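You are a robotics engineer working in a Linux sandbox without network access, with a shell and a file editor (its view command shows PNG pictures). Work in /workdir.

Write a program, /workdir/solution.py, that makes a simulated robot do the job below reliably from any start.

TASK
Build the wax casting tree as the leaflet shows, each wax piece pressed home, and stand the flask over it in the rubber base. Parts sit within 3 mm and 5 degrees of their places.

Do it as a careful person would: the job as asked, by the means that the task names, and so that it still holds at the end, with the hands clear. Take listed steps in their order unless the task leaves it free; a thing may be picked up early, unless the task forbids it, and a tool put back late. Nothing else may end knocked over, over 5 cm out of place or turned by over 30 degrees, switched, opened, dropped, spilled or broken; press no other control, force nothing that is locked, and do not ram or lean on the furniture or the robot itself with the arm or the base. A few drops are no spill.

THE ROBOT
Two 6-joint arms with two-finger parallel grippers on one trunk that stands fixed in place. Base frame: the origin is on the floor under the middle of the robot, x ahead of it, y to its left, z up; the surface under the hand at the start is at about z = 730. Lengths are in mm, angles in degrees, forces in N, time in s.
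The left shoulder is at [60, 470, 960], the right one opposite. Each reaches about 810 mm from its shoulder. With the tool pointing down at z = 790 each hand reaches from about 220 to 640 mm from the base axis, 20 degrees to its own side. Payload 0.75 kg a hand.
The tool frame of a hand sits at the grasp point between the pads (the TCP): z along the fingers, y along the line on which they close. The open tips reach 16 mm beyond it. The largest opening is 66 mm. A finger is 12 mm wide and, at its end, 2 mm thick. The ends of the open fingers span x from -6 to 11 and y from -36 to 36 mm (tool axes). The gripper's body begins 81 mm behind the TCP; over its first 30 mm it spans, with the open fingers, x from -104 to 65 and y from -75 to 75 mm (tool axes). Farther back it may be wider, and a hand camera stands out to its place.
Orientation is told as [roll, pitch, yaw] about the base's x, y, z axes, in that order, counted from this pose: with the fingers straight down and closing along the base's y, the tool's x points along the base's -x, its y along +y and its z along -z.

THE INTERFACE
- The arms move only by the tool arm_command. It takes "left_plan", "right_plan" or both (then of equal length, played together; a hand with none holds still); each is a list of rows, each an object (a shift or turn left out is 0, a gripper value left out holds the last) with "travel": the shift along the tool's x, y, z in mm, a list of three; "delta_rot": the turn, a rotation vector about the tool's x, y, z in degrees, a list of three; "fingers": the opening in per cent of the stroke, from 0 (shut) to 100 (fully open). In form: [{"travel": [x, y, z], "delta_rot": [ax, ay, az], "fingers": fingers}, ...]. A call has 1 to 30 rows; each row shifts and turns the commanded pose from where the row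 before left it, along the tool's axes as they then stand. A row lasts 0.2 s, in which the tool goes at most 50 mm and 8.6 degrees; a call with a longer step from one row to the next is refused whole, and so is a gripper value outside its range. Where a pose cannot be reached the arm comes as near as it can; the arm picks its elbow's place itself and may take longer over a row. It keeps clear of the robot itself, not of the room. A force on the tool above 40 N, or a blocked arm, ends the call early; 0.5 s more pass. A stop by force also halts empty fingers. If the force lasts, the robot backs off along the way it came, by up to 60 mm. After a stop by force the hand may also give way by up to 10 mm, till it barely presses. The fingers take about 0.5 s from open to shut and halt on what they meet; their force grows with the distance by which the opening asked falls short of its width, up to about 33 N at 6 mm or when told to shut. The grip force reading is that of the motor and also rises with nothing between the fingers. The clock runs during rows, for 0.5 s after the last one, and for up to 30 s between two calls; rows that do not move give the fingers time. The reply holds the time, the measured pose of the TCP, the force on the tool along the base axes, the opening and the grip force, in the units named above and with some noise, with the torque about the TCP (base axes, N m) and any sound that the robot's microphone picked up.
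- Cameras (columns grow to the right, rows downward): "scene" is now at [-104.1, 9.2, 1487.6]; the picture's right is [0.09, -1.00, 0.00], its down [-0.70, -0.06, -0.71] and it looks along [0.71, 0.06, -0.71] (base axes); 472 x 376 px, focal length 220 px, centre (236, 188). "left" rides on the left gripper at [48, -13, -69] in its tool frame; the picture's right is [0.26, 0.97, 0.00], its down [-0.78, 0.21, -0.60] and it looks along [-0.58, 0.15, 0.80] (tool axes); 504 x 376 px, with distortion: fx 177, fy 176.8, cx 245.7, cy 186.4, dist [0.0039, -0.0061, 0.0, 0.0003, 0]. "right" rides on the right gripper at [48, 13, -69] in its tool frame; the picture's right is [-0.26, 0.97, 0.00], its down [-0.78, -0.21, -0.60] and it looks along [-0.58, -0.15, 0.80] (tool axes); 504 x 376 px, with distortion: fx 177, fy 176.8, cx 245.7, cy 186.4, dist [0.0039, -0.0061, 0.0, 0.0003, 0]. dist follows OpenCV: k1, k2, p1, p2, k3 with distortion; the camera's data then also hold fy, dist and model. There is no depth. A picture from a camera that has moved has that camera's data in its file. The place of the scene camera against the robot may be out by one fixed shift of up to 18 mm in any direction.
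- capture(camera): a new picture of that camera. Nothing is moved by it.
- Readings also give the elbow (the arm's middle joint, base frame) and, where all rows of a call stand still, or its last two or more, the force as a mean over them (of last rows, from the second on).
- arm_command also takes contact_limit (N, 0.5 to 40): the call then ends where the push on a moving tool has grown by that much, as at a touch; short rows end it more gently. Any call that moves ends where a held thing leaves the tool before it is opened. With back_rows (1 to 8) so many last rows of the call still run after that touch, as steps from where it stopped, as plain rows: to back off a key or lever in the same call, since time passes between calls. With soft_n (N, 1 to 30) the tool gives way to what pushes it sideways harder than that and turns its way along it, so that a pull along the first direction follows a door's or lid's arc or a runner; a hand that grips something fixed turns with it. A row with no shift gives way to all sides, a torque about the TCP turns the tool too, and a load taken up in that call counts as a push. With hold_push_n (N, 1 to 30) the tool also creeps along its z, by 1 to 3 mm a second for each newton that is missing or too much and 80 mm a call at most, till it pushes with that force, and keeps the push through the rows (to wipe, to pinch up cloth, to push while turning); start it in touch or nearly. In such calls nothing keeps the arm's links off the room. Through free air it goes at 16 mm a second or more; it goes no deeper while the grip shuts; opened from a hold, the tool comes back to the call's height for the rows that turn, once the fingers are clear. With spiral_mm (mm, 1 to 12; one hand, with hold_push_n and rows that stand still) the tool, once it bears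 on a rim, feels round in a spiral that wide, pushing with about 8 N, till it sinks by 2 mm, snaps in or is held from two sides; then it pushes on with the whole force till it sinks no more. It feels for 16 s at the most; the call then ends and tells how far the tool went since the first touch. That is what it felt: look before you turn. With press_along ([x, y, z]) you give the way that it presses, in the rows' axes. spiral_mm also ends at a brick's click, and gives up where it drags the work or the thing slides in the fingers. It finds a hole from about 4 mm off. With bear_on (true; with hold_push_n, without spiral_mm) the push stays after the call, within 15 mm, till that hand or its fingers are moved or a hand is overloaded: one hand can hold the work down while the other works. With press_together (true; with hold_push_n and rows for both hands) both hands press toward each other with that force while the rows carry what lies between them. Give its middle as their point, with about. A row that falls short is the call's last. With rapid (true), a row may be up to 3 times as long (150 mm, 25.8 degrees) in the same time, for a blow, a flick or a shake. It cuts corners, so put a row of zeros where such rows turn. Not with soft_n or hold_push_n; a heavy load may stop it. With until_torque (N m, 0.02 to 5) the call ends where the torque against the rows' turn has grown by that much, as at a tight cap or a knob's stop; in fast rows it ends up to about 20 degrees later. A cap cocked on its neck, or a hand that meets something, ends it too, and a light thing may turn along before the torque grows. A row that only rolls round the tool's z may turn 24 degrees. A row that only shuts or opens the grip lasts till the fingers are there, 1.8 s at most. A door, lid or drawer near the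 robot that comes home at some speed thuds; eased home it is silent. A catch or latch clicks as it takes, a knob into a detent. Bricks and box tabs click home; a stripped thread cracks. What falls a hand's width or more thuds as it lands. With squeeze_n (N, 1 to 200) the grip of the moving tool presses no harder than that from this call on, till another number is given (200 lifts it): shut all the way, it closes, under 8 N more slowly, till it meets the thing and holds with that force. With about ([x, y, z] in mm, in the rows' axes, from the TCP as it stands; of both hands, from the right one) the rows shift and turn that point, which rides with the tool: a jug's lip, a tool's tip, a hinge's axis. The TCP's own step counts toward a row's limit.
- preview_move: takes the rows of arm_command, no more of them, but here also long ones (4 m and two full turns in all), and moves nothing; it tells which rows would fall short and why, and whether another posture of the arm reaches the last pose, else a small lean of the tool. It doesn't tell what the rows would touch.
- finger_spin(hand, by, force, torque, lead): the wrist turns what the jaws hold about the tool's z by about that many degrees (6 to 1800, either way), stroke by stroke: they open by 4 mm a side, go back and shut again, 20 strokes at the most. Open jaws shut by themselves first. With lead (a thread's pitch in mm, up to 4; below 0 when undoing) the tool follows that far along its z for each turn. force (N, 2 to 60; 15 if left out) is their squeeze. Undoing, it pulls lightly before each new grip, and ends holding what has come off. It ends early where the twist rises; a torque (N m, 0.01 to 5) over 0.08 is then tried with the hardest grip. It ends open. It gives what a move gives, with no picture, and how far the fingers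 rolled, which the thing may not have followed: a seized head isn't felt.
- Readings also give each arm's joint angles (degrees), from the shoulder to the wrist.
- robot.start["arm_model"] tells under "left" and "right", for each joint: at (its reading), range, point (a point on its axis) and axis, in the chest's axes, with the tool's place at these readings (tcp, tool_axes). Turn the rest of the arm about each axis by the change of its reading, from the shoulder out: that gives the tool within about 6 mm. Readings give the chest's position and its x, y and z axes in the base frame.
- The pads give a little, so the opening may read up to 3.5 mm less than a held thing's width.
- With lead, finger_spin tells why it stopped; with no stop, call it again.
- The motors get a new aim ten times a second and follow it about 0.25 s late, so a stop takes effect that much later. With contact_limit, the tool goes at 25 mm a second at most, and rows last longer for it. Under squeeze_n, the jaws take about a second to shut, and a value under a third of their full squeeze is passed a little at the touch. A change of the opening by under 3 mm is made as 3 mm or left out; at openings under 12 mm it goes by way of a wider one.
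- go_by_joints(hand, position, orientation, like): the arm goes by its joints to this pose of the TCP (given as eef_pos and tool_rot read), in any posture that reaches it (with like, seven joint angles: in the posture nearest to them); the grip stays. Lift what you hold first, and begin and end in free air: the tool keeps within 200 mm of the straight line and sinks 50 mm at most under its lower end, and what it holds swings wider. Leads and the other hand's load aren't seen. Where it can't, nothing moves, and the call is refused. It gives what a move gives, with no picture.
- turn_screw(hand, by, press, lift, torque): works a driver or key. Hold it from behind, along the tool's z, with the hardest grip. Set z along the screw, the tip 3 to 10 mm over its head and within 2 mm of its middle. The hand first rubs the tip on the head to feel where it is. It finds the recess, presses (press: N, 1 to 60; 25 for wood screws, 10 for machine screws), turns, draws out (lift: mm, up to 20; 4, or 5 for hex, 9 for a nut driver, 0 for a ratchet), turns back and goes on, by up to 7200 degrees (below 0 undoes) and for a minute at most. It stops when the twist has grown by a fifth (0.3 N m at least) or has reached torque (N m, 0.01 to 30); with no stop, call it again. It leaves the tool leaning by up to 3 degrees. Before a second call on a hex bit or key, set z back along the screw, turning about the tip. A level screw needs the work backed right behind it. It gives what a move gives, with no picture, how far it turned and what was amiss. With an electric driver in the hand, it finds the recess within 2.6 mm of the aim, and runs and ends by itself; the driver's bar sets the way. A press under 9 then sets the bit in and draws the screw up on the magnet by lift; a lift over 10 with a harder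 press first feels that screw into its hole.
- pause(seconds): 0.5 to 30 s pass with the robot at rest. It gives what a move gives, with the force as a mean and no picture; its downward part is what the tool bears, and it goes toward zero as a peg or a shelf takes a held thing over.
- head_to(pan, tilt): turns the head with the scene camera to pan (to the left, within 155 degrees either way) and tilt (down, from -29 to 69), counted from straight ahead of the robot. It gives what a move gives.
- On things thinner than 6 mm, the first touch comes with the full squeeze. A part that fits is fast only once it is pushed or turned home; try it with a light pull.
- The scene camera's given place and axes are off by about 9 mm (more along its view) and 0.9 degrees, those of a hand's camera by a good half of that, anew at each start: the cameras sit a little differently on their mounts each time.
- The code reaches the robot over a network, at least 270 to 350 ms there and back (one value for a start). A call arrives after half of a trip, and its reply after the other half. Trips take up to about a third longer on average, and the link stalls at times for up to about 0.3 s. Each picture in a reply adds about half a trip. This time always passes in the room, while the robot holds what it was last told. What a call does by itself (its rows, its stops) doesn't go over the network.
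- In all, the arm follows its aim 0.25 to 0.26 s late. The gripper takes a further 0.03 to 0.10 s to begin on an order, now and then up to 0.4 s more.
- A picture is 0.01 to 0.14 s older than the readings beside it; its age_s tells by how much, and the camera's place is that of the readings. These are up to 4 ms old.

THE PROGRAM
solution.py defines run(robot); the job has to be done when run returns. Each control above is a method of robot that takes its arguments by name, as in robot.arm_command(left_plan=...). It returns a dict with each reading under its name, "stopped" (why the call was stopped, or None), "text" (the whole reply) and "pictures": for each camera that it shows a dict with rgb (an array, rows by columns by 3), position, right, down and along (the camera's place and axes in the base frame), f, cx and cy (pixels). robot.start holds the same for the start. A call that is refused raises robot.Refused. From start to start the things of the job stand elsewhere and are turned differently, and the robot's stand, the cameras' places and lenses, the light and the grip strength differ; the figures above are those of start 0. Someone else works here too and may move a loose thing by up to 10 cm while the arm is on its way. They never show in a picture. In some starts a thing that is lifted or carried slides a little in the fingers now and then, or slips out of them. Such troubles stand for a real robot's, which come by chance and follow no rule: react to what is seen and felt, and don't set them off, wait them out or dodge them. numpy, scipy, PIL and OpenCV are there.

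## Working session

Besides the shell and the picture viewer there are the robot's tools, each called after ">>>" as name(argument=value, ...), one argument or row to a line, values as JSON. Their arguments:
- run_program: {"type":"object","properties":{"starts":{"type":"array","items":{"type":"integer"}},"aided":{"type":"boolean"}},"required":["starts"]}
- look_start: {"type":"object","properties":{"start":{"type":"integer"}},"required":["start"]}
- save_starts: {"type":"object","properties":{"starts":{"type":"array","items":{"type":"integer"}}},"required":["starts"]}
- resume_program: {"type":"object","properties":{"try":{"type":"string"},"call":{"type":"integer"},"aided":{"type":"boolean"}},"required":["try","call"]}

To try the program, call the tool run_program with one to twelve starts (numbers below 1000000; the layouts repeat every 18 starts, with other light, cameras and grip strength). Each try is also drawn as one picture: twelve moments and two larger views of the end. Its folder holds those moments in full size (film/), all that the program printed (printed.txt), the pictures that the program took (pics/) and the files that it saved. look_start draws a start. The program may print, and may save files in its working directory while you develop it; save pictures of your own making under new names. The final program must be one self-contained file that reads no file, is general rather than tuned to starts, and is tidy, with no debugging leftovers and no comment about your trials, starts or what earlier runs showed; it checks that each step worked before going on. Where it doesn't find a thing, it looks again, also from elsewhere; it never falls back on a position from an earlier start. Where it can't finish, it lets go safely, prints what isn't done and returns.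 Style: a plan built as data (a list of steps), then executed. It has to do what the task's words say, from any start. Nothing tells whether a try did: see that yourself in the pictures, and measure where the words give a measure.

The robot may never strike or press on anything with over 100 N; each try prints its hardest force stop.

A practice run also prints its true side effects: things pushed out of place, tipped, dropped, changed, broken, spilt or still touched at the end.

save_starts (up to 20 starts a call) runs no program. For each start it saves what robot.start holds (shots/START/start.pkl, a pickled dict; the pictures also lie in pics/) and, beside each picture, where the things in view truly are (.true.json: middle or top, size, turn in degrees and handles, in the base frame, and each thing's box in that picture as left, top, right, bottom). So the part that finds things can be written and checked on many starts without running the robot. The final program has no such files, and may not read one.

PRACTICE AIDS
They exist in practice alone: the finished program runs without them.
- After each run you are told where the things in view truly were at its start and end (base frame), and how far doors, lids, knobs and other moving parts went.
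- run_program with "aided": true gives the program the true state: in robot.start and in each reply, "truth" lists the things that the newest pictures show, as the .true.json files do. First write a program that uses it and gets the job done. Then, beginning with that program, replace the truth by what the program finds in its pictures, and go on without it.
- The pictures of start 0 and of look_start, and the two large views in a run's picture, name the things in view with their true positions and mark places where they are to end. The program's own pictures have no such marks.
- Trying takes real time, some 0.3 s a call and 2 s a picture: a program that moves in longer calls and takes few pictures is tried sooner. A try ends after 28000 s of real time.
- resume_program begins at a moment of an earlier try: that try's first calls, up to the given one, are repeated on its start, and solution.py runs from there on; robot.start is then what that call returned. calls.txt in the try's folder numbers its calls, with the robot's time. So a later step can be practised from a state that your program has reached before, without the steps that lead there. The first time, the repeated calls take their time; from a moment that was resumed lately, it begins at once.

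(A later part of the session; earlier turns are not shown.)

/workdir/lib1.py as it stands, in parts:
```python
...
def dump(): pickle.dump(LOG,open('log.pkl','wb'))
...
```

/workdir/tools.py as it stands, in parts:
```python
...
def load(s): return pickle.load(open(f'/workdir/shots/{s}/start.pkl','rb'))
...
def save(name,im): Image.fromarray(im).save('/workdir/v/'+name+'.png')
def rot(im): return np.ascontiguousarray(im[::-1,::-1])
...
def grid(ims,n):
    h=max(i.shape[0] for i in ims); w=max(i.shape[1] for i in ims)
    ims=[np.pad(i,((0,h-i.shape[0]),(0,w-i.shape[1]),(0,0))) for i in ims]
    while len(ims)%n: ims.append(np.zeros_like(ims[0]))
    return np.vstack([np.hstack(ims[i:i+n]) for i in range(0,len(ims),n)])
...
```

>>> run_program(
  starts=[14,32,50],
  aided=true,
)

```text
start 14: the program ran to its end; ended at 311 s after 144 calls; force stops 0; side effects: none; picture: runs/007_start14/film.png
truly, at the start (base frame, mm): steel casting flask middle [489.0, -310.0, 809.0], turned 134.0 degrees; red wax tier middle [299.0, -233.0, 762.0], turned -68.0 degrees; green wax tier middle [304.0, -41.0, 766.0], turned 33.0 degrees; beeswax ring middle [310.0, 260.0, 762.0], turned -90.0 degrees; beeswax ring middle [310.0, 210.0, 762.0], turned -90.0 degrees; beeswax ring middle [310.0, 160.0, 762.0], turned -90.0 degrees; beeswax ring middle [310.0, 110.0, 762.0], turned -90.0 degrees; beeswax leaf middle [400.0, 260.0, 765.0], turned -90.0 degrees; beeswax leaf middle [400.0, 210.0, 765.0], turned -90.0 degrees; beeswax leaf middle [400.0, 160.0, 765.0], turned -90.0 degrees; beeswax leaf middle [400.0, 110.0, 765.0], turned -90.0 degrees; beeswax fan middle [490.0, 160.0, 764.0], turned -90.0 degrees; rubber sprue base middle [420.0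, -30.0, 750.0], turned -90.0 degrees; casting kit board middle [400.0, -30.0, 741.0], turned -90.0 degrees; casting tree leaflet middle [675.0, -45.0, 863.0], turned -90.0 degrees; striped cloth middle [415.0, 463.0, 757.0], its own corners [[514.0, 511.0, 748.0], [546.0, 466.0, 744.0], [325.0, 345.0, 730.0], [319.0, 514.0, 730.0]], 29% lying open
truly, at the end (base frame, mm): steel casting flask middle [492.0, -317.0, 809.0], turned 134.0 degrees; red wax tier middle [302.0, -239.0, 762.0], turned -68.0 degrees; green wax tier middle [307.0, -47.0, 766.0], turned 33.0 degrees; beeswax ring middle [314.0, 253.0, 762.0], turned -90.0 degrees; beeswax ring middle [314.0, 203.0, 762.0], turned -90.0 degrees; beeswax leaf middle [404.0, 253.0, 765.0], turned -90.0 degrees; beeswax leaf middle [404.0, 203.0, 765.0], turned -90.0 degrees; beeswax leaf middle [404.0, 153.0, 765.0], turned -90.0 degrees; beeswax leaf middle [404.0, 103.0, 765.0], turned -90.0 degrees; beeswax fan middle [494.0, 153.0, 764.0], turned -90.0 degrees; striped cloth middle [415.0, 463.0, 757.0], its own corners [[514.0, 511.0, 748.0], [546.0, 466.0, 744.0], [325.0, 345.0, 730.0], [319.0, 514.0, 730.0]], 29% lying open; rubber sprue base middle [423.0, -38.0, 750.0], turned -89.0 degrees
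5 err [ 1.4 -3.1  6.3]
[353. 186. 894.] -66.2383817872626 35.57944984831319 err [-0.6 -0.1  7.2]
[347. 121. 857.] -20.348758260815657 43.88874259167087 err [0.8 1.3 1.1]
[400. 202. 848.] 8.992042550304902 33.82331756681721 err [ 0.  -0.8  2.3]
[420.  30. 860.] -90 35 err [-0.1  0.4  0.9]
[420. -20. 800.] -90 45 err [-0.6  1.3 -0.7]
[420. -20. 800.] -90 30 err [ 0.4  1.5 -0.6]
unreach [420. -20. 790.] 0.005516456416109903 [ 52.  44.  86.  26.  12. -32.]
[420. -20. 790.] -30 40 err [ 8.4 11.8 -2.1]
[420. -20. 800.] -45 20 err [-0.1  1.  -0.3]
[360. 220. 920.] -45 15 err [ 0.5 -1.6  7.2]
[380 420 960] 0 0 err [-1.2 -0.2  4.7]
[ 320. -230.  940.] 30 10 err [0.3 0.8 2. ]
[380.  -5. 954.] -4.183895844156249 0.9532848730500526 err [-1.2 -0.   0.8]
[ 310. -219.  940.] 95.07540431170744 30.295967525989827 err [1.1 0.6 7.8]
[ 390. -185.  935.] 81.79530603302467 2.6992390607052474 err [ 0.2 -0.7  0.2]
[420. -84. 940.] 99.91254477738254 10.353801282253347 err [0.6 0.1 0.2]
[357. -98. 933.] 59.07120989263153 5.376330173626157 err [1.5 1.2 4.8]
[362.  24. 936.] 77.2960210786281 32.70845149703071 err [ 1.2 -0.6  0.3]
[ 330. -217.  948.] -6.013741626137615 40.6453590024145 err [0.5 2.2 7.3]
[ 351. -109.  948.] 35.89123721403464 19.381993847319432 err [-0.8  0.5  1.1]
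[361. -18. 939.] 68.80835009469078 38.55349028587914 err [ 1.8 -0.5  1.5]
[ 342. -221.  940.] 22.01212769534517 2.4070583025256638 err [1.7 1.2 7.2]
[ 355. -137.  931.] 35.43707300985637 15.372683067555078 err [ 0.1 -1.5  0.3]
[ 361. -131.  935.] 36.25737836918942 30.301283856008396 err [0.8 1.4 8.2]
[376.  18. 943.] 92.01888649750029 19.44864718112847 err [ 1.3 -0.8 -0.6]
[385. -65. 944.] 87.220551814181 13.381969312242669 err [3.5 3.9 2.9]
[400. -27. 946.] 60.27626955437013 36.96590498106548 err [-0.2  0.5  5.4]
[ 436. -198.  955.] 54.51600112712691 5.515063750624877 err [0.  1.3 3.9]
[423. -80. 948.] 43.07998868640925 13.652633841261736 err [-0.9 -1.6  0.3]
[ 397. -117.  935.] 16.907284087135885 6.601378371877469 err [2.2 0.6 4.8]
[387. -85. 945.] 16.661390919653794 15.518946311699134 err [1.5 1.1 5.4]
[419. -55. 937.] 41.546661098134614 33.308172146911666 err [0.7 2.  5.5]
[ 423. -157.  942.] 47.48941569018756 31.410980370343403 err [0.6 1.6 7.1]
[ 416. -205.  940.] 10.395251384731356 37.15078166118439 err [0.7 1.4 7.2]
[ 436. -168.  952.] 58.44486255734408 38.39914434524109 err [1.2 0.4 3.1]
[ 353. -146.  935.] -9.331120868981365 18.19592538369441 err [0.6 0.5 2.1]
[ 380 -420  960] 0 0 err [0.4 2.9 4.6]

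start 32: the program ran to its end; ended at 308 s after 144 calls; force stops 0; side effects: none; picture: runs/007_start32/film.png
truly, at the start (base frame, mm): steel casting flask middle [489.0, -310.0, 809.0], turned 134.0 degrees; red wax tier middle [299.0, -233.0, 762.0], turned -68.0 degrees; green wax tier middle [304.0, -41.0, 766.0], turned 33.0 degrees; beeswax ring middle [310.0, 260.0, 762.0], turned -90.0 degrees; beeswax ring middle [310.0, 210.0, 762.0], turned -90.0 degrees; beeswax ring middle [310.0, 160.0, 762.0], turned -90.0 degrees; beeswax ring middle [310.0, 110.0, 762.0], turned -90.0 degrees; beeswax leaf middle [400.0, 260.0, 765.0], turned -90.0 degrees; beeswax leaf middle [400.0, 210.0, 765.0], turned -90.0 degrees; beeswax leaf middle [400.0, 160.0, 765.0], turned -90.0 degrees; beeswax leaf middle [400.0, 110.0, 765.0], turned -90.0 degrees; beeswax fan middle [490.0, 160.0, 764.0], turned -90.0 degrees; rubber sprue base middle [420.0, -30.0, 750.0], turned -90.0 degrees; casting kit board middle [400.0, -30.0, 741.0], turned -90.0 degrees; casting tree leaflet middle [675.0, -45.0, 863.0], turned -90.0 degrees
truly, at the end (base frame, mm): steel casting flask middle [494.0, -320.0, 809.0], turned 134.0 degrees; red wax tier middle [303.0, -242.0, 762.0], turned -68.0 degrees; green wax tier middle [309.0, -50.0, 766.0], turned 33.0 degrees; beeswax ring middle [316.0, 250.0, 762.0], turned -90.0 degrees; beeswax leaf middle [406.0, 249.0, 765.0], turned -90.0 degrees; beeswax leaf middle [406.0, 199.0, 765.0], turned -90.0 degrees; beeswax leaf middle [405.0, 149.0, 765.0], turned -90.0 degrees; beeswax leaf middle [405.0, 99.0, 765.0], turned -90.0 degrees; beeswax fan middle [495.0, 150.0, 764.0], turned -90.0 degrees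; striped cloth middle [415.0, 463.0, 757.0], its own corners [[514.0, 511.0, 748.0], [546.0, 466.0, 744.0], [325.0, 345.0, 730.0], [319.0, 514.0, 730.0]], 29% lying open; rubber sprue base middle [426.0, -42.0, 750.0], turned -90.0 degrees
53. 186. 894.] -66.2383817872626 35.57944984831319 err [-1.3 -0.8  5.4]
[347. 121. 857.] -20.348758260815657 43.88874259167087 err [-0.4  0.5  1.2]
[400. 202. 848.] 8.992042550304902 33.82331756681721 err [-1.9 -2.3  0.9]
[420.  30. 860.] -90 35 err [-1.4 -0.9 -2.1]
[420. -20. 800.] -90 45 err [-0.7  1.2  1.7]
[420. -20. 800.] -90 30 err [-0.6  1.  -1.5]
unreach [420. -20. 790.] 0.0055629374130763375 [ 52.  44.  86.  26.  12. -32.]
[420. -20. 790.] -30 40 err [  6.9  12.6 -11.8]
[420. -20. 800.] -45 20 err [-0.3 -1.5 -0.7]
[360. 220. 920.] -45 15 err [ 0.  -3.   4.9]
[380 420 960] 0 0 err [-3.2  2.5  1.2]
[ 320. -230.  940.] 30 10 err [ 0.1 -2.3 -1.9]
[380.  -5. 954.] -4.183895844156249 0.9532848730500526 err [ 0.8 -0.4 -0.8]
[ 310. -219.  940.] 95.07540431170744 30.295967525989827 err [ 2.8 -0.1  6.4]
[ 390. -185.  935.] 81.79530603302467 2.6992390607052474 err [-0.7 -0.6  0.3]
[420. -84. 940.] 99.91254477738254 10.353801282253347 err [-0.9 -0.7 -0.1]
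[357. -98. 933.] 59.07120989263153 5.376330173626157 err [1.8 1.3 3.6]
[362.  24. 936.] 77.2960210786281 32.70845149703071 err [ 0.3 -0.  -0. ]
[ 330. -217.  948.] -6.013741626137615 40.6453590024145 err [1.8 0.3 5.8]
[ 351. -109.  948.] 35.89123721403464 19.381993847319432 err [ 0.9 -1.2  0.6]
[361. -18. 939.] 68.80835009469078 38.55349028587914 err [0.3 0.  0.2]
[ 342. -221.  940.] 22.01212769534517 2.4070583025256638 err [1.  0.5 4.9]
[ 355. -137.  931.] 35.43707300985637 15.372683067555078 err [ 0.5 -0.9 -0.2]
[ 361. -131.  935.] 36.25737836918942 30.301283856008396 err [1.4 0.2 6.8]
[376.  18. 943.] 92.01888649750029 19.44864718112847 err [ 1.1 -1.   1.8]
[385. -65. 944.] 87.220551814181 13.381969312242669 err [3.5 1.1 3.1]
[400. -27. 946.] 60.27626955437013 36.96590498106548 err [0.9 0.2 4.7]
[ 436. -198.  955.] 54.51600112712691 5.515063750624877 err [ 2.2 -0.8  4.7]
[423. -80. 948.] 43.07998868640925 13.652633841261736 err [1.  0.  1.9]
[ 397. -117.  935.] 16.907284087135885 6.601378371877469 err [ 1.5 -1.2  4.4]
[387. -85. 945.] 16.661390919653794 15.518946311699134 err [1.8 0.6 3.4]
[419. -55. 937.] 41.546661098134614 33.308172146911666 err [ 1.6 -0.2  5.4]
[ 423. -157.  942.] 47.48941569018756 31.410980370343403 err [-0.3  1.3  5.2]
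[ 416. -205.  940.] 10.395251384731356 37.15078166118439 err [ 0.5 -0.6  6.2]
[ 436. -168.  952.] 58.44486255734408 38.39914434524109 err [1.3 0.  1.1]
[ 353. -146.  935.] -9.331120868981365 18.19592538369441 err [ 1.4 -2.7  1.3]
[ 380 -420  960] 0 0 err [2.2 0.8 3.2]

start 50: the program ran to its end; ended at 319 s after 144 calls; force stops 0; side effects: none; picture: runs/007_start50/film.png
truly, at the start (base frame, mm): steel casting flask middle [489.0, -310.0, 809.0], turned 134.0 degrees; red wax tier middle [299.0, -233.0, 762.0], turned -68.0 degrees; green wax tier middle [304.0, -41.0, 766.0], turned 33.0 degrees; beeswax ring middle [310.0, 260.0, 762.0], turned -90.0 degrees; beeswax ring middle [310.0, 210.0, 762.0], turned -90.0 degrees; beeswax ring middle [310.0, 160.0, 762.0], turned -90.0 degrees; beeswax ring middle [310.0, 110.0, 762.0], turned -90.0 degrees; beeswax leaf middle [400.0, 260.0, 765.0], turned -90.0 degrees; beeswax leaf middle [400.0, 210.0, 765.0], turned -90.0 degrees; beeswax leaf middle [400.0, 160.0, 765.0], turned -90.0 degrees; beeswax leaf middle [400.0, 110.0, 765.0], turned -90.0 degrees; beeswax fan middle [490.0, 160.0, 764.0], turned -90.0 degrees; rubber sprue base middle [420.0, -30.0, 750.0], turned -90.0 degrees; casting kit board middle [400.0, -30.0, 741.0], turned -90.0 degrees; striped cloth middle [415.0, 463.0, 757.0], its own corners [[514.0, 511.0, 748.0], [546.0, 466.0, 744.0], [325.0, 345.0, 730.0], [319.0, 514.0, 730.0]], 29% lying open; casting tree leaflet middle [675.0, -45.0, 863.0], turned -90.0 degrees
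truly, at the end (base frame, mm): steel casting flask middle [492.0, -319.0, 809.0], turned 134.0 degrees; red wax tier middle [302.0, -240.0, 762.0], turned -68.0 degrees; green wax tier middle [307.0, -49.0, 766.0], turned 33.0 degrees; beeswax ring middle [314.0, 252.0, 762.0], turned -90.0 degrees; beeswax ring middle [314.0, 202.0, 762.0], turned -90.0 degrees; beeswax leaf middle [404.0, 251.0, 765.0], turned -90.0 degrees; beeswax leaf middle [404.0, 201.0, 765.0], turned -90.0 degrees; beeswax leaf middle [404.0, 151.0, 765.0], turned -90.0 degrees; beeswax leaf middle [404.0, 101.0, 765.0], turned -90.0 degrees; beeswax fan middle [494.0, 151.0, 764.0], turned -90.0 degrees; striped cloth middle [415.0, 463.0, 757.0], its own corners [[514.0, 511.0, 748.0], [546.0, 466.0, 744.0], [325.0, 345.0, 730.0], [319.0, 514.0, 730.0]], 29% lying open; rubber sprue base middle [424.0, -40.0, 753.0], turned -87.0 degrees
-1.8  6.4]
[353. 186. 894.] -66.2383817872626 35.57944984831319 err [ 0.3 -0.3  5.8]
[347. 121. 857.] -20.348758260815657 43.88874259167087 err [0.5 1.6 1.1]
[400. 202. 848.] 8.992042550304902 33.82331756681721 err [0.7 1.2 0.5]
[420.  30. 860.] -90 35 err [ 0.5  1.9 -0.9]
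[420. -20. 800.] -90 45 err [ 0.9  1.  -1.8]
[420. -20. 800.] -90 30 err [ 2.   1.9 -0.1]
unreach [420. -20. 790.] 0.005604710229918832 [ 52.  44.  86.  26.  12. -32.]
[420. -20. 790.] -30 40 err [ 9.7 13.4 -9.4]
[420. -20. 800.] -45 20 err [ 0.   0.4 -1.4]
[360. 220. 920.] -45 15 err [0.1 2.2 5.5]
[380 420 960] 0 0 err [-0.5  0.7  3.7]
[ 320. -230.  940.] 30 10 err [-1.1  1.   2. ]
[380.  -5. 954.] -4.183895844156249 0.9532848730500526 err [-0.2 -0.1 -1.8]
[ 310. -219.  940.] 95.07540431170744 30.295967525989827 err [0.6 0.7 6.8]
[ 390. -185.  935.] 81.79530603302467 2.6992390607052474 err [ 0.3 -1.7  0.7]
[420. -84. 940.] 99.91254477738254 10.353801282253347 err [-1.6 -2.1  0.3]
[357. -98. 933.] 59.07120989263153 5.376330173626157 err [0.3 0.8 4.4]
[362.  24. 936.] 77.2960210786281 32.70845149703071 err [-0.5 -1.2 -0.5]
[ 330. -217.  948.] -6.013741626137615 40.6453590024145 err [0.6 0.  7. ]
[ 351. -109.  948.] 35.89123721403464 19.381993847319432 err [-1.9 -1.6 -0. ]
[361. -18. 939.] 68.80835009469078 38.55349028587914 err [-0.2 -1.8 -0.8]
[ 342. -221.  940.] 22.01212769534517 2.4070583025256638 err [ 2.5 -0.5  3.1]
[ 355. -137.  931.] 35.43707300985637 15.372683067555078 err [-0.1  0.8  1.6]
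[ 361. -131.  935.] 36.25737836918942 30.301283856008396 err [1.1 2.2 6.9]
[376.  18. 943.] 92.01888649750029 19.44864718112847 err [-1.  -0.4 -0.9]
[385. -65. 944.] 87.220551814181 13.381969312242669 err [2.4 4.  4.1]
[400. -27. 946.] 60.27626955437013 36.96590498106548 err [0.4 1.2 4.8]
[ 436. -198.  955.] 54.51600112712691 5.515063750624877 err [0.9 0.5 3.2]
[423. -80. 948.] 43.07998868640925 13.652633841261736 err [ 2.   0.1 -0.4]
[ 397. -117.  935.] 16.907284087135885 6.601378371877469 err [1.1 0.3 4.9]
[387. -85. 945.] 16.661390919653794 15.518946311699134 err [0.6 0.4 2.6]
[419. -55. 937.] 41.546661098134614 33.308172146911666 err [0.4 0.9 4.2]
[ 423. -157.  942.] 47.48941569018756 31.410980370343403 err [-0.1  1.2  6.4]
[ 416. -205.  940.] 10.395251384731356 37.15078166118439 err [0.5 0.9 6.7]
[ 436. -168.  952.] 58.44486255734408 38.39914434524109 err [ 1.3 -0.1  1.2]
[ 353. -146.  935.] -9.331120868981365 18.19592538369441 err [-0.5  0.2  0.1]
[ 380 -420  960] 0 0 err [ 0.1 -0.3  5.4]
```

```bash
cd /workdir; python3 -c "
from tools import *
L=pickle.load(open('runs/007_start14/log.pkl','rb'))
P=[e for e in L if e[0].startswith('pic')]
print(len(P))
for i,e in enumerate(P):
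    b=[t['centre'] for t in e[2]['truth'] if 'sprue' in t['name']]
    if b and b[0][0]!=420: print('moved at',i); break
ims=[rot(list(e[2]['pictures'].values())[0]['rgb']) for e in P]
save('a',grid([ims[i] for i in (0,5,9,14,20,36,37,38,39)]+[ims[47],ims[50],rot(ims[-1])],3))
"
```

```text
69
moved at 38
```

View /workdir/v/a.png

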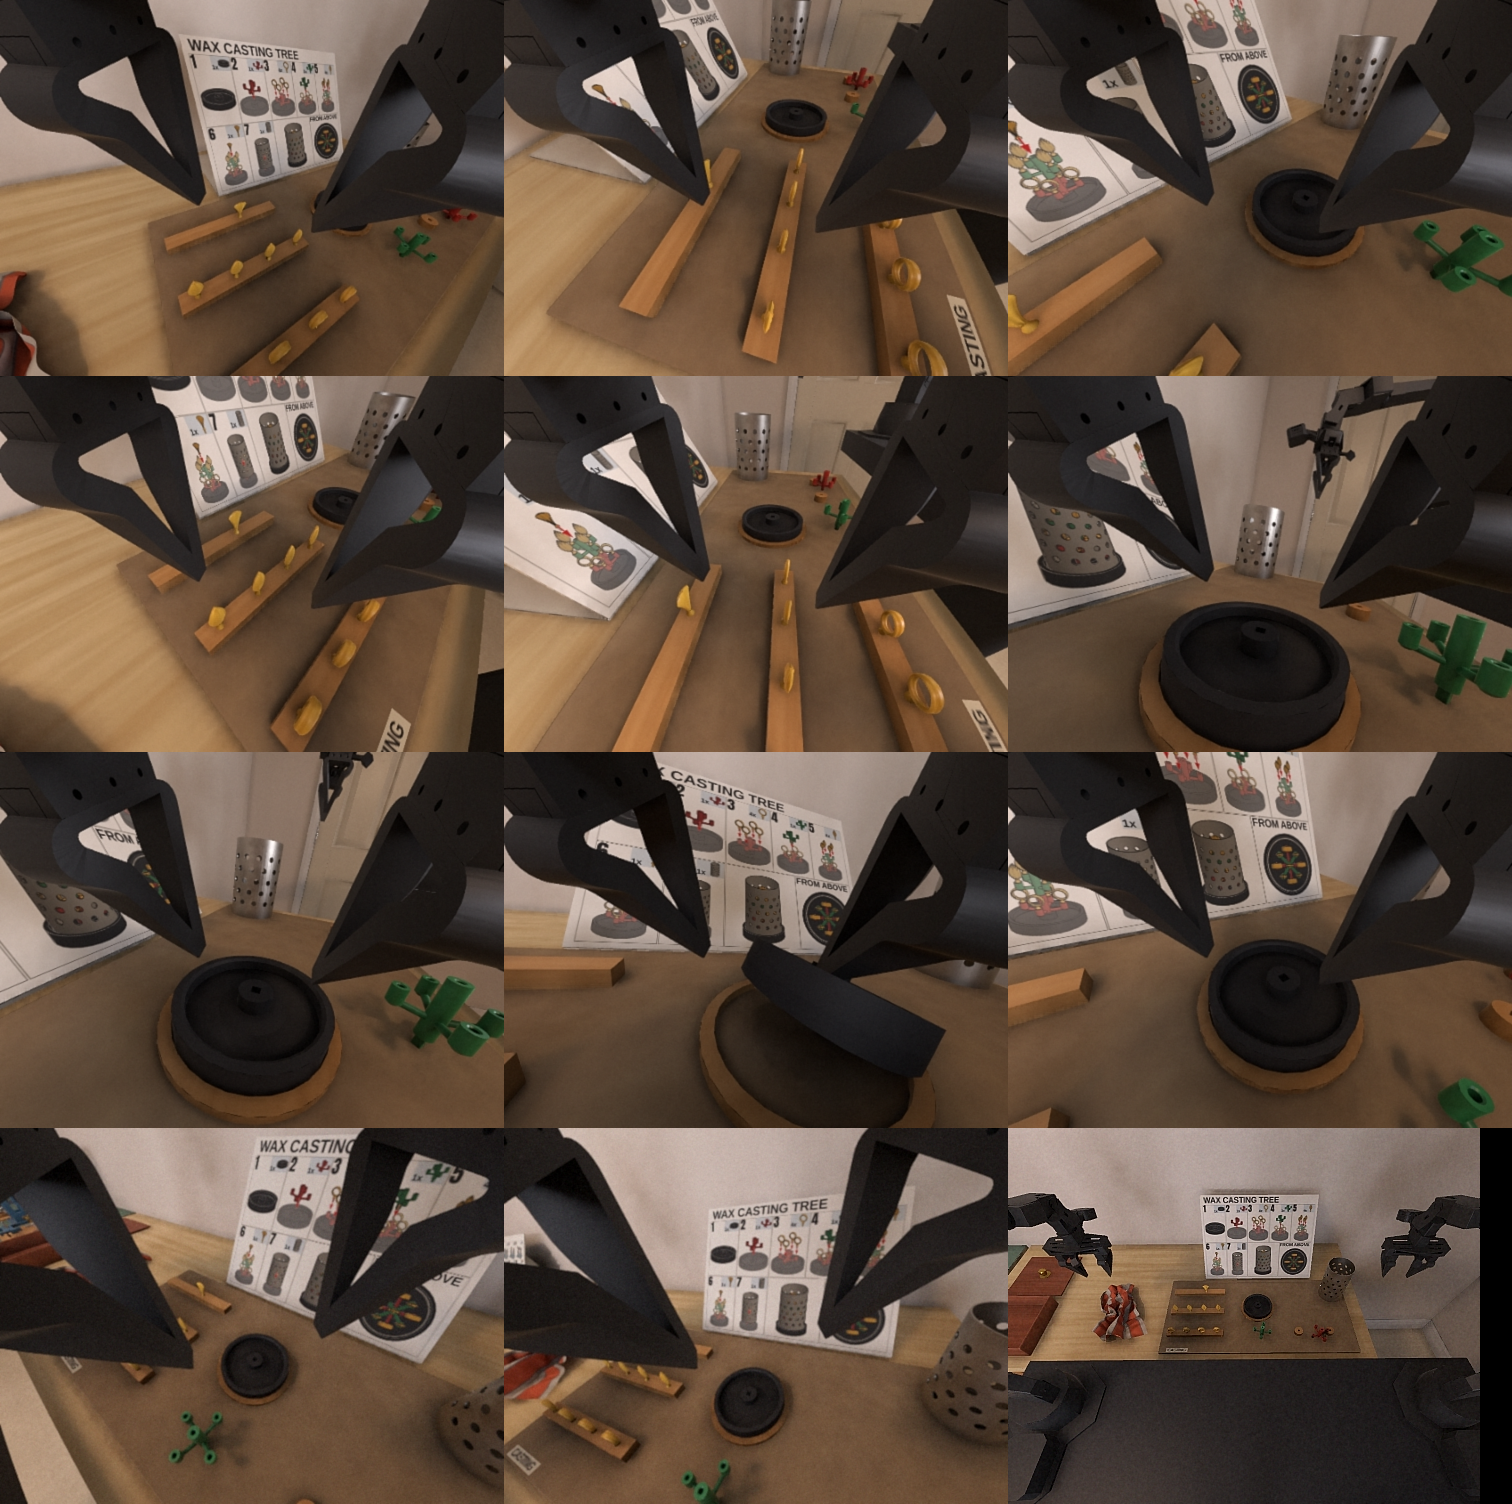

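```bash
cd /workdir; cat > vis.py <<'EOF'
import numpy as np, cv2
from scipy.spatial import ConvexHull
from scipy.spatial.transform import Rotation as Rot
def rv2R(v): return Rot.from_rotvec(v).as_matrix()
def pose(R=np.eye(3),p=(0,0,0)):
    T=np.eye(4);T[:3,:3]=R;T[:3,3]=p;return T
def inv(T): return pose(T[:3,:3].T,-T[:3,:3].T@T[:3,3])
def app(T,X): return X@T[:3,:3].T+T[:3,3]
def tw(x): return pose(rv2R(x[3:]),x[:3])
def unit(v): return v/np.maximum(np.linalg.norm(v,axis=-1,keepdims=True),1e-12)
def box(c,s,yaw=0):
    return np.array([[i,j,k] for i in(-.5,.5) for j in(-.5,.5) for k in(-.5,.5)])*s@rv2R([0,0,np.radians(yaw)]).T+c
def rod(a,b,ra,rb=None,n=20):
    a,b=np.array(a,float),np.array(b,float);w=unit(b-a);u=unit(np.cross(w,[0,1,0] if abs(w[1])<.9 else [1,0,0]));v=np.cross(w,u)
    t=np.arange(n)*2*np.pi/n;c=np.outer(np.cos(t),u)+np.outer(np.sin(t),v)
    return np.vstack([a+ra*c,b+(ra if rb is None else rb)*c])
def post(x,y,z0,z1,r,r1=None,n=20): return rod([x,y,z0],[x,y,z1],r,r1,n)
def tube(ri,ro,z0,z1,n=32):
    return [np.array([[r*np.cos(t),r*np.sin(t),z] for r in(ri,ro) for z in(z0,z1) for t in(2*np.pi*i/n,2*np.pi*(i+1)/n)]) for i in range(n)]
class Shape:
    def __init__(s,parts):
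        E=[];s.planes=[];s.mat=[];s.ball=[];s.verts=[V for V,m in parts]
        for k,(V,m) in enumerate(parts):
            H=ConvexHull(V);N=H.equations[:,:3]
            s.planes.append(H.equations[np.unique(H.equations.round(4)+0.,axis=0,return_index=True)[1]]);s.mat.append(m)
            c=(V.min(0)+V.max(0))/2;s.ball.append(np.r_[c,np.linalg.norm(V-c,axis=1).max()])
            for f,(tri,nb) in enumerate(zip(H.simplices,H.neighbors)):
                for i in range(3):
                    if nb[i]>f and N[f]@N[nb[i]]<.99999: E.append(np.r_[V[tri[i-1]],V[tri[i-2]],N[f],N[nb[i]],k])
        E=np.array(E);s.a,s.b,s.n1,s.n2,s.k=E[:,:3],E[:,3:6],E[:,6:9],E[:,9:12],E[:,12].astype(int)
        s.ball=np.array(s.ball);s.mat=np.array(s.mat)
        w=max(len(p) for p in s.planes)
        s.P=np.array([np.vstack([p,np.tile(p[:1],(w-len(p),1))]) for p in s.planes])
    def cast(s,o,D):
        c=s.ball[:,:3]-o
        i,k=np.nonzero(((c*c).sum(1)-(D@c.T)**2<s.ball[:,3]**2)&(D@c.T>-s.ball[:,3]))
        den=np.einsum('nfj,nj->nf',s.P[k,:,:3],D[i]);num=-(s.P[:,:,:3]@o+s.P[:,:,3])[k]
        t=num/np.where(np.abs(den)<1e-9,1e-9,den)
        tin=np.where(den<=-1e-9,t,-1e9);t0=tin.max(1);t1=np.where(den>-1e-9,t,1e9).min(1)
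        ok=np.nonzero((t0<t1)&(t0>0))[0];ok=ok[np.argsort(-t0[ok])]
        dist=np.full(len(D),np.inf);part=np.full(len(D),-1);N=np.zeros((len(D),3))
        dist[i[ok]]=t0[ok];part[i[ok]]=k[ok];N[i[ok]]=s.P[k[ok],tin[ok].argmax(1),:3]
        return dist,part,N
    def outline(s,o,f,gap=2.5,crease=True):
        f1=((o-s.a)*s.n1).sum(1)>0;f2=((o-s.a)*s.n2).sum(1)>0
        e=np.nonzero((f1!=f2)|(crease&f1&f2&((s.n1*s.n2).sum(1)<.6)))[0]
        a,b=s.a[e],s.b[e]
        L=np.linalg.norm(unit(a-o)-unit(b-o),axis=1)*f/gap;cum=np.r_[0,np.cumsum(L)]
        u=np.arange(.5,cum[-1]);j=np.searchsorted(cum,u)-1
        X=a[j]+((u-cum[j])/L[j])[:,None]*(b-a)[j]
        n=unit(np.cross((b-a)[j],X-o));n*=np.sign((n*(s.n1+s.n2)[e][j]).sum(1)+1e-9)[:,None]
        return X,n,s.k[e][j]
class View:
    def __init__(s,pic):
        s.rgb=pic['rgb'];s.im=cv2.GaussianBlur(pic['rgb'].astype(np.float32),(0,0),.6)
        s.T=pose(Rot.from_matrix(np.c_[pic['right'],pic['down'],pic['along']]).as_matrix(),pic['position'])
        s.f=np.array([pic['f'],pic.get('fy',pic['f'])]);s.c=np.array([pic['cx'],pic['cy']]);s.dist=np.array(pic.get('dist',np.zeros(5)),float)
        s.h,s.w=s.rgb.shape[:2];s.block=np.zeros((s.h,s.w),bool)
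    def px(s,X):
        u=X[...,:2]/np.maximum(X[...,2:],1e-3);x,y=u[...,0],u[...,1];r=np.minimum(x*x+y*y,4);k1,k2,p1,p2,k3=s.dist
        g=1+r*(k1+r*(k2+r*k3))
        return np.stack([x*g+2*p1*x*y+p2*(r+2*x*x),y*g+p1*(r+2*y*y)+2*p2*x*y],-1)*s.f+s.c
    def rays(s,P):
        u=cv2.undistortPoints(((np.asarray(P,float).reshape(-1,2)-s.c)/s.f)[:,None],np.eye(3),s.dist)[:,0]
        return unit(np.c_[u,np.ones(len(u))])
    def free(s,P,m=3):
        i=np.round(P).astype(int);ok=(i[:,0]>=m)&(i[:,0]<s.w-m)&(i[:,1]>=m)&(i[:,1]<s.h-m)
        ok[ok]=~s.block[i[ok,1],i[ok,0]];return ok
    def at(s,P,im=None):
        P=P.astype(np.float32);return cv2.remap(s.im if im is None else im,P[...,0],P[...,1],cv2.INTER_LINEAR,borderMode=cv2.BORDER_REPLICATE)
def samples(v,sh,T,gap=2.5,crease=True,side=1.2):
    o=inv(T)[:3,3];X,n,k=sh.outline(o,v.f[0],gap,crease)
    Xc=app(T,X);ok=(Xc[:,2]>10)&v.free(v.px(Xc));X,n,k=X[ok],n[ok],k[ok]
    d=np.linalg.norm(X-o,axis=1)
    t0,_,_=sh.cast(o,unit(X-o));ok=t0>d-.3;X,n,k,d=X[ok],n[ok],k[ok],d[ok]
    off=n*(d/v.f[0]*side)[:,None]
    ti,pi,Ni=sh.cast(o,unit(X-off-o));to,po,No=sh.cast(o,unit(X+off-o))
    mi=np.where(pi<0,'',sh.mat[pi]);mo=np.where(po<0,'',sh.mat[po])
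    ok=(mi==sh.mat[k])&((mo!=mi)|(crease&((Ni*No).sum(1)<.6)))&(to>d-8)
    return X[ok],n[ok],mi[ok],mo[ok]
def normals(v,T,X,n):
    Xc=app(T,X);nc=n@T[:3,:3].T;t=np.cross(nc,unit(Xc));P=v.px(Xc)
    tt=unit(v.px(Xc+.1*t)-P);m=np.c_[tt[:,1],-tt[:,0]]
    return P,m*np.sign(((v.px(Xc+.1*nc)-P)*m).sum(1))[:,None]
def edges(v,P,m,L):
    u=np.arange(-L-1,L+1.01,.5)
    t=np.c_[m[:,1],-m[:,0]]
    pr=sum(v.at(P[:,None]+m[:,None]*u[None,:,None]+k*t[:,None]) for k in(-.8,0,.8))/3
    g=np.linalg.norm(pr[:,2:]-pr[:,:-2],axis=2);u=u[1:-1]
    peak=(g[:,1:-1]>=g[:,:-2])&(g[:,1:-1]>g[:,2:])
    j=(peak*g[:,1:-1]*np.exp(-.5*(u[1:-1]/L)**2)).argmax(1)+1;r=np.arange(len(P))
    a,b,c=g[r,j-1],g[r,j],g[r,j+1]
    d=u[j]+.25*(a-c)/np.minimum(a-2*b+c,-1e-6)
    return d,np.where(peak[r,j-1],b,0)
def draw(v,pts,k=3,box=None,flip=True):
    im=cv2.resize(v.rgb,None,fx=k,fy=k,interpolation=cv2.INTER_CUBIC)
    for P,c in pts:
        for p in P: cv2.circle(im,tuple(np.round(((p+.5)*k-.5)*8).astype(int).tolist()),6,c,-1,cv2.LINE_AA,3)
    if box is not None: im=im[max(0,int(box[1]*k)):int(box[3]*k),max(0,int(box[0]*k)):int(box[2]*k)]
    return np.ascontiguousarray(im[::-1,::-1]) if flip else im
EOF
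cat > kit0.py <<'EOF'
from vis import *
D0=dict(rw=20,ry0=125,ry1=305,rz=14,dri=52.5,dro=59,dz=5,bri=45.5,bro=52,bz=22,bossr=10,bossz=22,floor=8,px=-115,py1=-130,py2=-230,pr=13,pz=14,lx=-160,ly=260,lw=20,ll=70)
def kit(d):
    P=[(box([-20,0,-4.5],[320,660,9]),'board')]
    for x in(-110,-20,70): P.append((box([x,(d['ry0']+d['ry1'])/2,d['rz']/2],[d['rw'],d['ry1']-d['ry0'],d['rz']]),'wood'))
    P+=[(V,'wood') for V in tube(d['dri'],d['dro'],0,d['dz'])]
    P+=[(V,'rubber') for V in tube(d['bri'],d['bro'],0,d['bz'])]
    P+=[(post(0,0,0,d['floor'],d['bri']+1),'rubber'),(post(0,0,0,d['bossz'],d['bossr']),'rubber')]
    for y in(d['py1'],d['py2']): P.append((post(d['px'],y,0,d['pz'],d['pr']),'wood'))
    P.append((box([d['lx'],d['ly'],.1],[d['lw'],d['ll'],.2]),'label'))
    return P
def views(run,hand=None):
    import pickle
    L=pickle.load(open(f'/workdir/runs/{run}/log.pkl','rb'));out=[]
    for e in L:
        if e[0].startswith('pic'):
            cam,pic=list(e[2]['pictures'].items())[0]
            v=View(pic);v.cam=cam;v.read=e[3];v.truth=e[2].get('truth',[]);v.tag=e[0];v.start=L[0][2]
            if hand in(None,cam): out.append(v)
    return out
EOF
python3 -c "
from tools import *
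from kit0 import *
import time
V=views('007_start14','left')
mx=np.percentile([v.im.max(2) for v in V],80,axis=0)
blk=cv2.dilate((mx<70).astype(np.uint8),np.ones((7,7)))>0
sh=Shape(kit(D0));ims=[]
for i in (0,5,14,37):
    v=V[i];v.block=blk;T=inv(v.T)@pose(p=[420,-30,739]);t=time.time()
    X,n,mi,mo=samples(v,sh,T);print(len(X),time.time()-t)
    ims.append(draw(v,[(v.px(app(T,X)),(0,255,255))],1.5))
save('a',grid(ims,2))
"
```

```text
596 0.005126237869262695
950 0.014306068420410156
847 0.008728742599487305
678 0.02071404457092285
```

View /workdir/v/a.png

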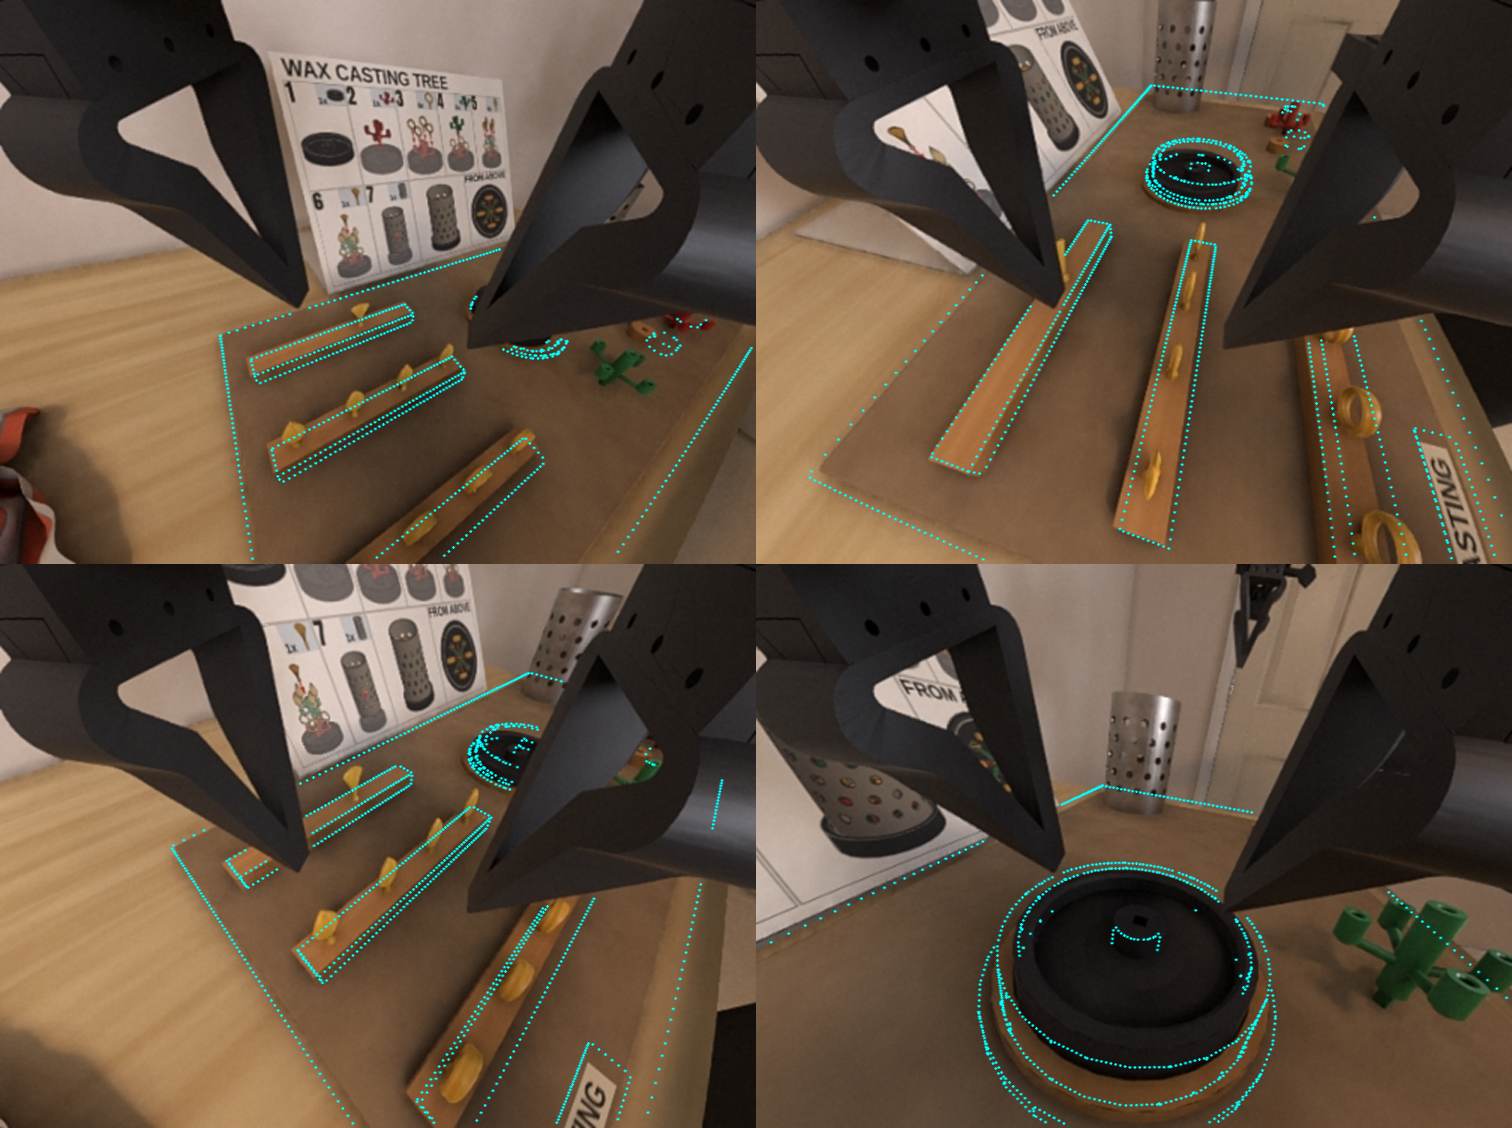

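```bash
cd /workdir; python3 - <<'EOF'
s=open('vis.py').read()
s=s.replace("E.append(np.r_[V[tri[i-1]],V[tri[i-2]],N[f],N[nb[i]],k])","E.append(np.r_[V[tri[i-1]],V[tri[i-2]],N[f],N[nb[i]],k,v0+tri[i-1],v0+tri[i-2]])")
s=s.replace("            H=ConvexHull(V);","            v0=sum(len(x) for x in s.verts[:k]);H=ConvexHull(V);")
s=s.replace("        s.ball=np.array(s.ball);","        s.iv=E[:,13:].astype(int);s.ball=np.array(s.ball);")
s=s.replace("        return X,n,s.k[e][j]","        return X,n,s.k[e][j],np.c_[s.iv[e][j],(u-cum[j])/L[j]]")
s=s.replace("X,n,k=sh.outline","X,n,k,I=sh.outline").replace("X,n,k=X[ok],n[ok],k[ok]","X,n,k,I=X[ok],n[ok],k[ok],I[ok]").replace("X,n,k,d=X[ok],n[ok],k[ok],d[ok]","X,n,k,d,I=X[ok],n[ok],k[ok],d[ok],I[ok]").replace("    return X[ok],n[ok],mi[ok],mo[ok]","    sh.I=I[ok]\n    return X[ok],n[ok],mi[ok],mo[ok]")
open('vis.py','w').write(s)
EOF
cat > ba.py <<'EOF'
from vis import *
def jac(v,T,X,P,m):
    # derivative of the normal displacement for a twist in the object's frame
    Xc=app(T,X);g=np.stack([((v.px(Xc+.01*e)-P)*m).sum(1)/.01 for e in np.eye(3)],1)@T[:3,:3]
    return np.c_[g,np.cross(X,g)],g
def lin(v,sh,T,L,sig,skip=None,**k):
    X,n,mi,mo=samples(v,sh,T,**k);I=sh.I
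    if skip: ok=~skip(X,mi,mo);X,n,I=X[ok],n[ok],I[ok]
    if len(X)<10: return None
    P,m=normals(v,T,X,n);d,g=edges(v,P,m,L)
    w=np.clip(g/14,0,1)**2/(1+(d/sig)**2)**2
    J,G=jac(v,T,X,P,m)
    return J,d,w,G,I,P,m
def refine(v,sh,T,Ls=(10,10,7,7,5,3,3,2,2),prior=(5,.03),**k):
    for L in Ls:
        o=lin(v,sh,T,L,L*.5,**k)
        if o is None: break
        J,d,w=o[:3];c=inv(T)[:3,3]
        T=T@tw(np.linalg.solve(J.T@(J*w[:,None])+np.diag([prior[0]**-2]*3+[prior[1]**-2]*3)*L*L,J.T@(w*d)))
    return T
def bundle(V,make,D,free,its=6,L=2,skip=None,damp=1,**k):
    for it in range(its):
        parts=make(D);sh=Shape(parts);V0=np.vstack([p[0] for p in parts])
        dV=np.array([(np.vstack([p[0] for p in make({**D,f:D[f]+.01})])-V0)/.01 for f in free])
        H=np.eye(len(free))*damp;b=np.zeros(len(free));st=[];res=[]
        for v in V:
            o=lin(v,sh,v.M,L,L*.35,skip,**k)
            if o is None: continue
            J,d,w,G,I,_,_=o;a,c,u=I[:,0].astype(int),I[:,1].astype(int),I[:,2:]
            K=np.einsum('fnj,nj->nf',dV[:,a]*(1-u)+dV[:,c]*u,G)
            A=np.linalg.inv(J.T@(J*w[:,None])+np.diag([.3]*3+[3e3]*3));B=J.T@(K*w[:,None]);g=J.T@(w*d)
            H+=K.T@(K*w[:,None])-B.T@A@B;b+=K.T@(w*d)-B.T@A@g;st.append((v,A,B,g));v.rms=np.sqrt((w*d*d).sum()/w.sum());v.sup=w.sum();v.frac=w.mean();v.H=J.T@(J*w[:,None]);res.append(v.rms)
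        x=np.linalg.solve(H,b)
        for v,A,B,g in st: v.M=v.M@tw(A@(g-B@x))
        for f,dx in zip(free,x): D[f]+=dx
    print('rms %.3f'%np.mean(res),{f:round(float(D[f]),2) for f in free})
    return sh
def fingermask(V,thr=75):
    mx=np.percentile([v.im.max(2) for v in V],75,axis=0);m=(mx<thr).astype(np.uint8)
    m=cv2.morphologyEx(m,cv2.MORPH_CLOSE,np.ones((25,25),np.uint8))
    return cv2.dilate(m,np.ones((7,7)))>0
EOF
cat > t1.py <<'EOF'
from tools import *
from kit0 import *
from ba import *
D=dict(D0);D.update(px=-110,py1=-130,py2=-220)
All=[]
for run in ('007_start14','007_start32','007_start50'):
    V=views(run,'left');blk=fingermask(V[:36]);V=V[:38]
    sh=Shape(kit(D))
    for v in V:
        v.block=blk;v.run=run;v.M=refine(v,sh,inv(v.T)@pose(p=[420,-30,739]),skip=lambda X,a,b:X[:,1]<-70)
    All+=V
free=[k for k in D if k not in('floor','rz')]
for L in (6,4,3,2): sh=bundle(All,kit,D,free,4,L)
print(np.round([v.frac for v in All],2))
pickle.dump((D,[v.M for v in All]),open('t1.pkl','wb'))
ims=[]
for i in (0,5,14+38,37+76):
    v=All[i];X=samples(v,sh,v.M)[0];ims.append(draw(v,[(v.px(app(v.M,X)),(0,255,255))],1.5))
save('a',grid(ims,2))
EOF
time python3 t1.py
```

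```text
rms 0.912 {'rw': 21.85, 'ry0': 123.57, 'ry1': 307.47, 'dri': 52.34, 'dro': 57.84, 'dz': 5.07, 'bri': 48.55, 'bro': 51.8, 'bz': 19.32, 'bossr': 11.22, 'bossz': 21.61, 'px': -106.84, 'py1': -133.07, 'py2': -221.2, 'pr': 14.39, 'pz': 14.38, 'lx': -160.11, 'ly': 262.25, 'lw': 19.5, 'll': 69.08}
rms 0.585 {'rw': 22.01, 'ry0': 122.36, 'ry1': 309.11, 'dri': 52.51, 'dro': 57.91, 'dz': 5.54, 'bri': 51.0, 'bro': 51.96, 'bz': 19.0, 'bossr': 11.66, 'bossz': 21.09, 'px': -105.3, 'py1': -134.78, 'py2': -222.47, 'pr': 14.3, 'pz': 14.16, 'lx': -160.87, 'ly': 262.06, 'lw': 17.37, 'll': 70.59}
rms 0.432 {'rw': 22.06, 'ry0': 121.16, 'ry1': 310.13, 'dri': 52.6, 'dro': 58.25, 'dz': 5.78, 'bri': 51.89, 'bro': 52.11, 'bz': 19.45, 'bossr': 11.67, 'bossz': 21.42, 'px': -105.28, 'py1': -135.63, 'py2': -223.41, 'pr': 14.23, 'pz': 14.21, 'lx': -161.38, 'ly': 261.41, 'lw': 15.75, 'll': 71.85}
rms 0.298 {'rw': 22.09, 'ry0': 120.45, 'ry1': 310.32, 'dri': 52.36, 'dro': 58.64, 'dz': 5.46, 'bri': 52.18, 'bro': 52.2, 'bz': 19.83, 'bossr': 11.77, 'bossz': 21.79, 'px': -105.37, 'py1': -136.06, 'py2': -224.17, 'pr': 14.31, 'pz': 14.17, 'lx': -161.94, 'ly': 261.07, 'lw': 14.95, 'll': 72.51}
[0.37 0.37 0.38 0.44 0.48 0.38 0.54 0.38 0.51 0.23 0.51 0.25 0.43 0.54
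 0.35 0.42 0.49 0.51 0.28 0.5  0.4  0.49 0.33 0.46 0.21 0.51 0.5  0.45
 0.41 0.49 0.53 0.47 0.24 0.49 0.65 0.23 0.2  0.16 0.72 0.4  0.39 0.62
 0.42 0.56 0.56 0.57 0.22 0.19 0.49 0.59 0.63 0.59 0.54 0.51 0.46 0.16
 0.29 0.61 0.55 0.65 0.6  0.28 0.24 0.66 0.61 0.13 0.36 0.53 0.62 0.21
 0.15 0.22 0.38 0.25 0.13 0.17 0.64 0.51 0.54 0.6  0.67 0.56 0.58 0.55
 0.21 0.25 0.55 0.56 0.59 0.55 0.49 0.5  0.52 0.5  0.28 0.57 0.55 0.61
 0.41 0.3  0.26 0.61 0.6  0.32 0.46 0.54 0.61 0.18 0.17 0.57 0.7  0.27
 0.21 0.23]
real	0m44.185s
user	0m50.905s
sys	0m0.656s
```

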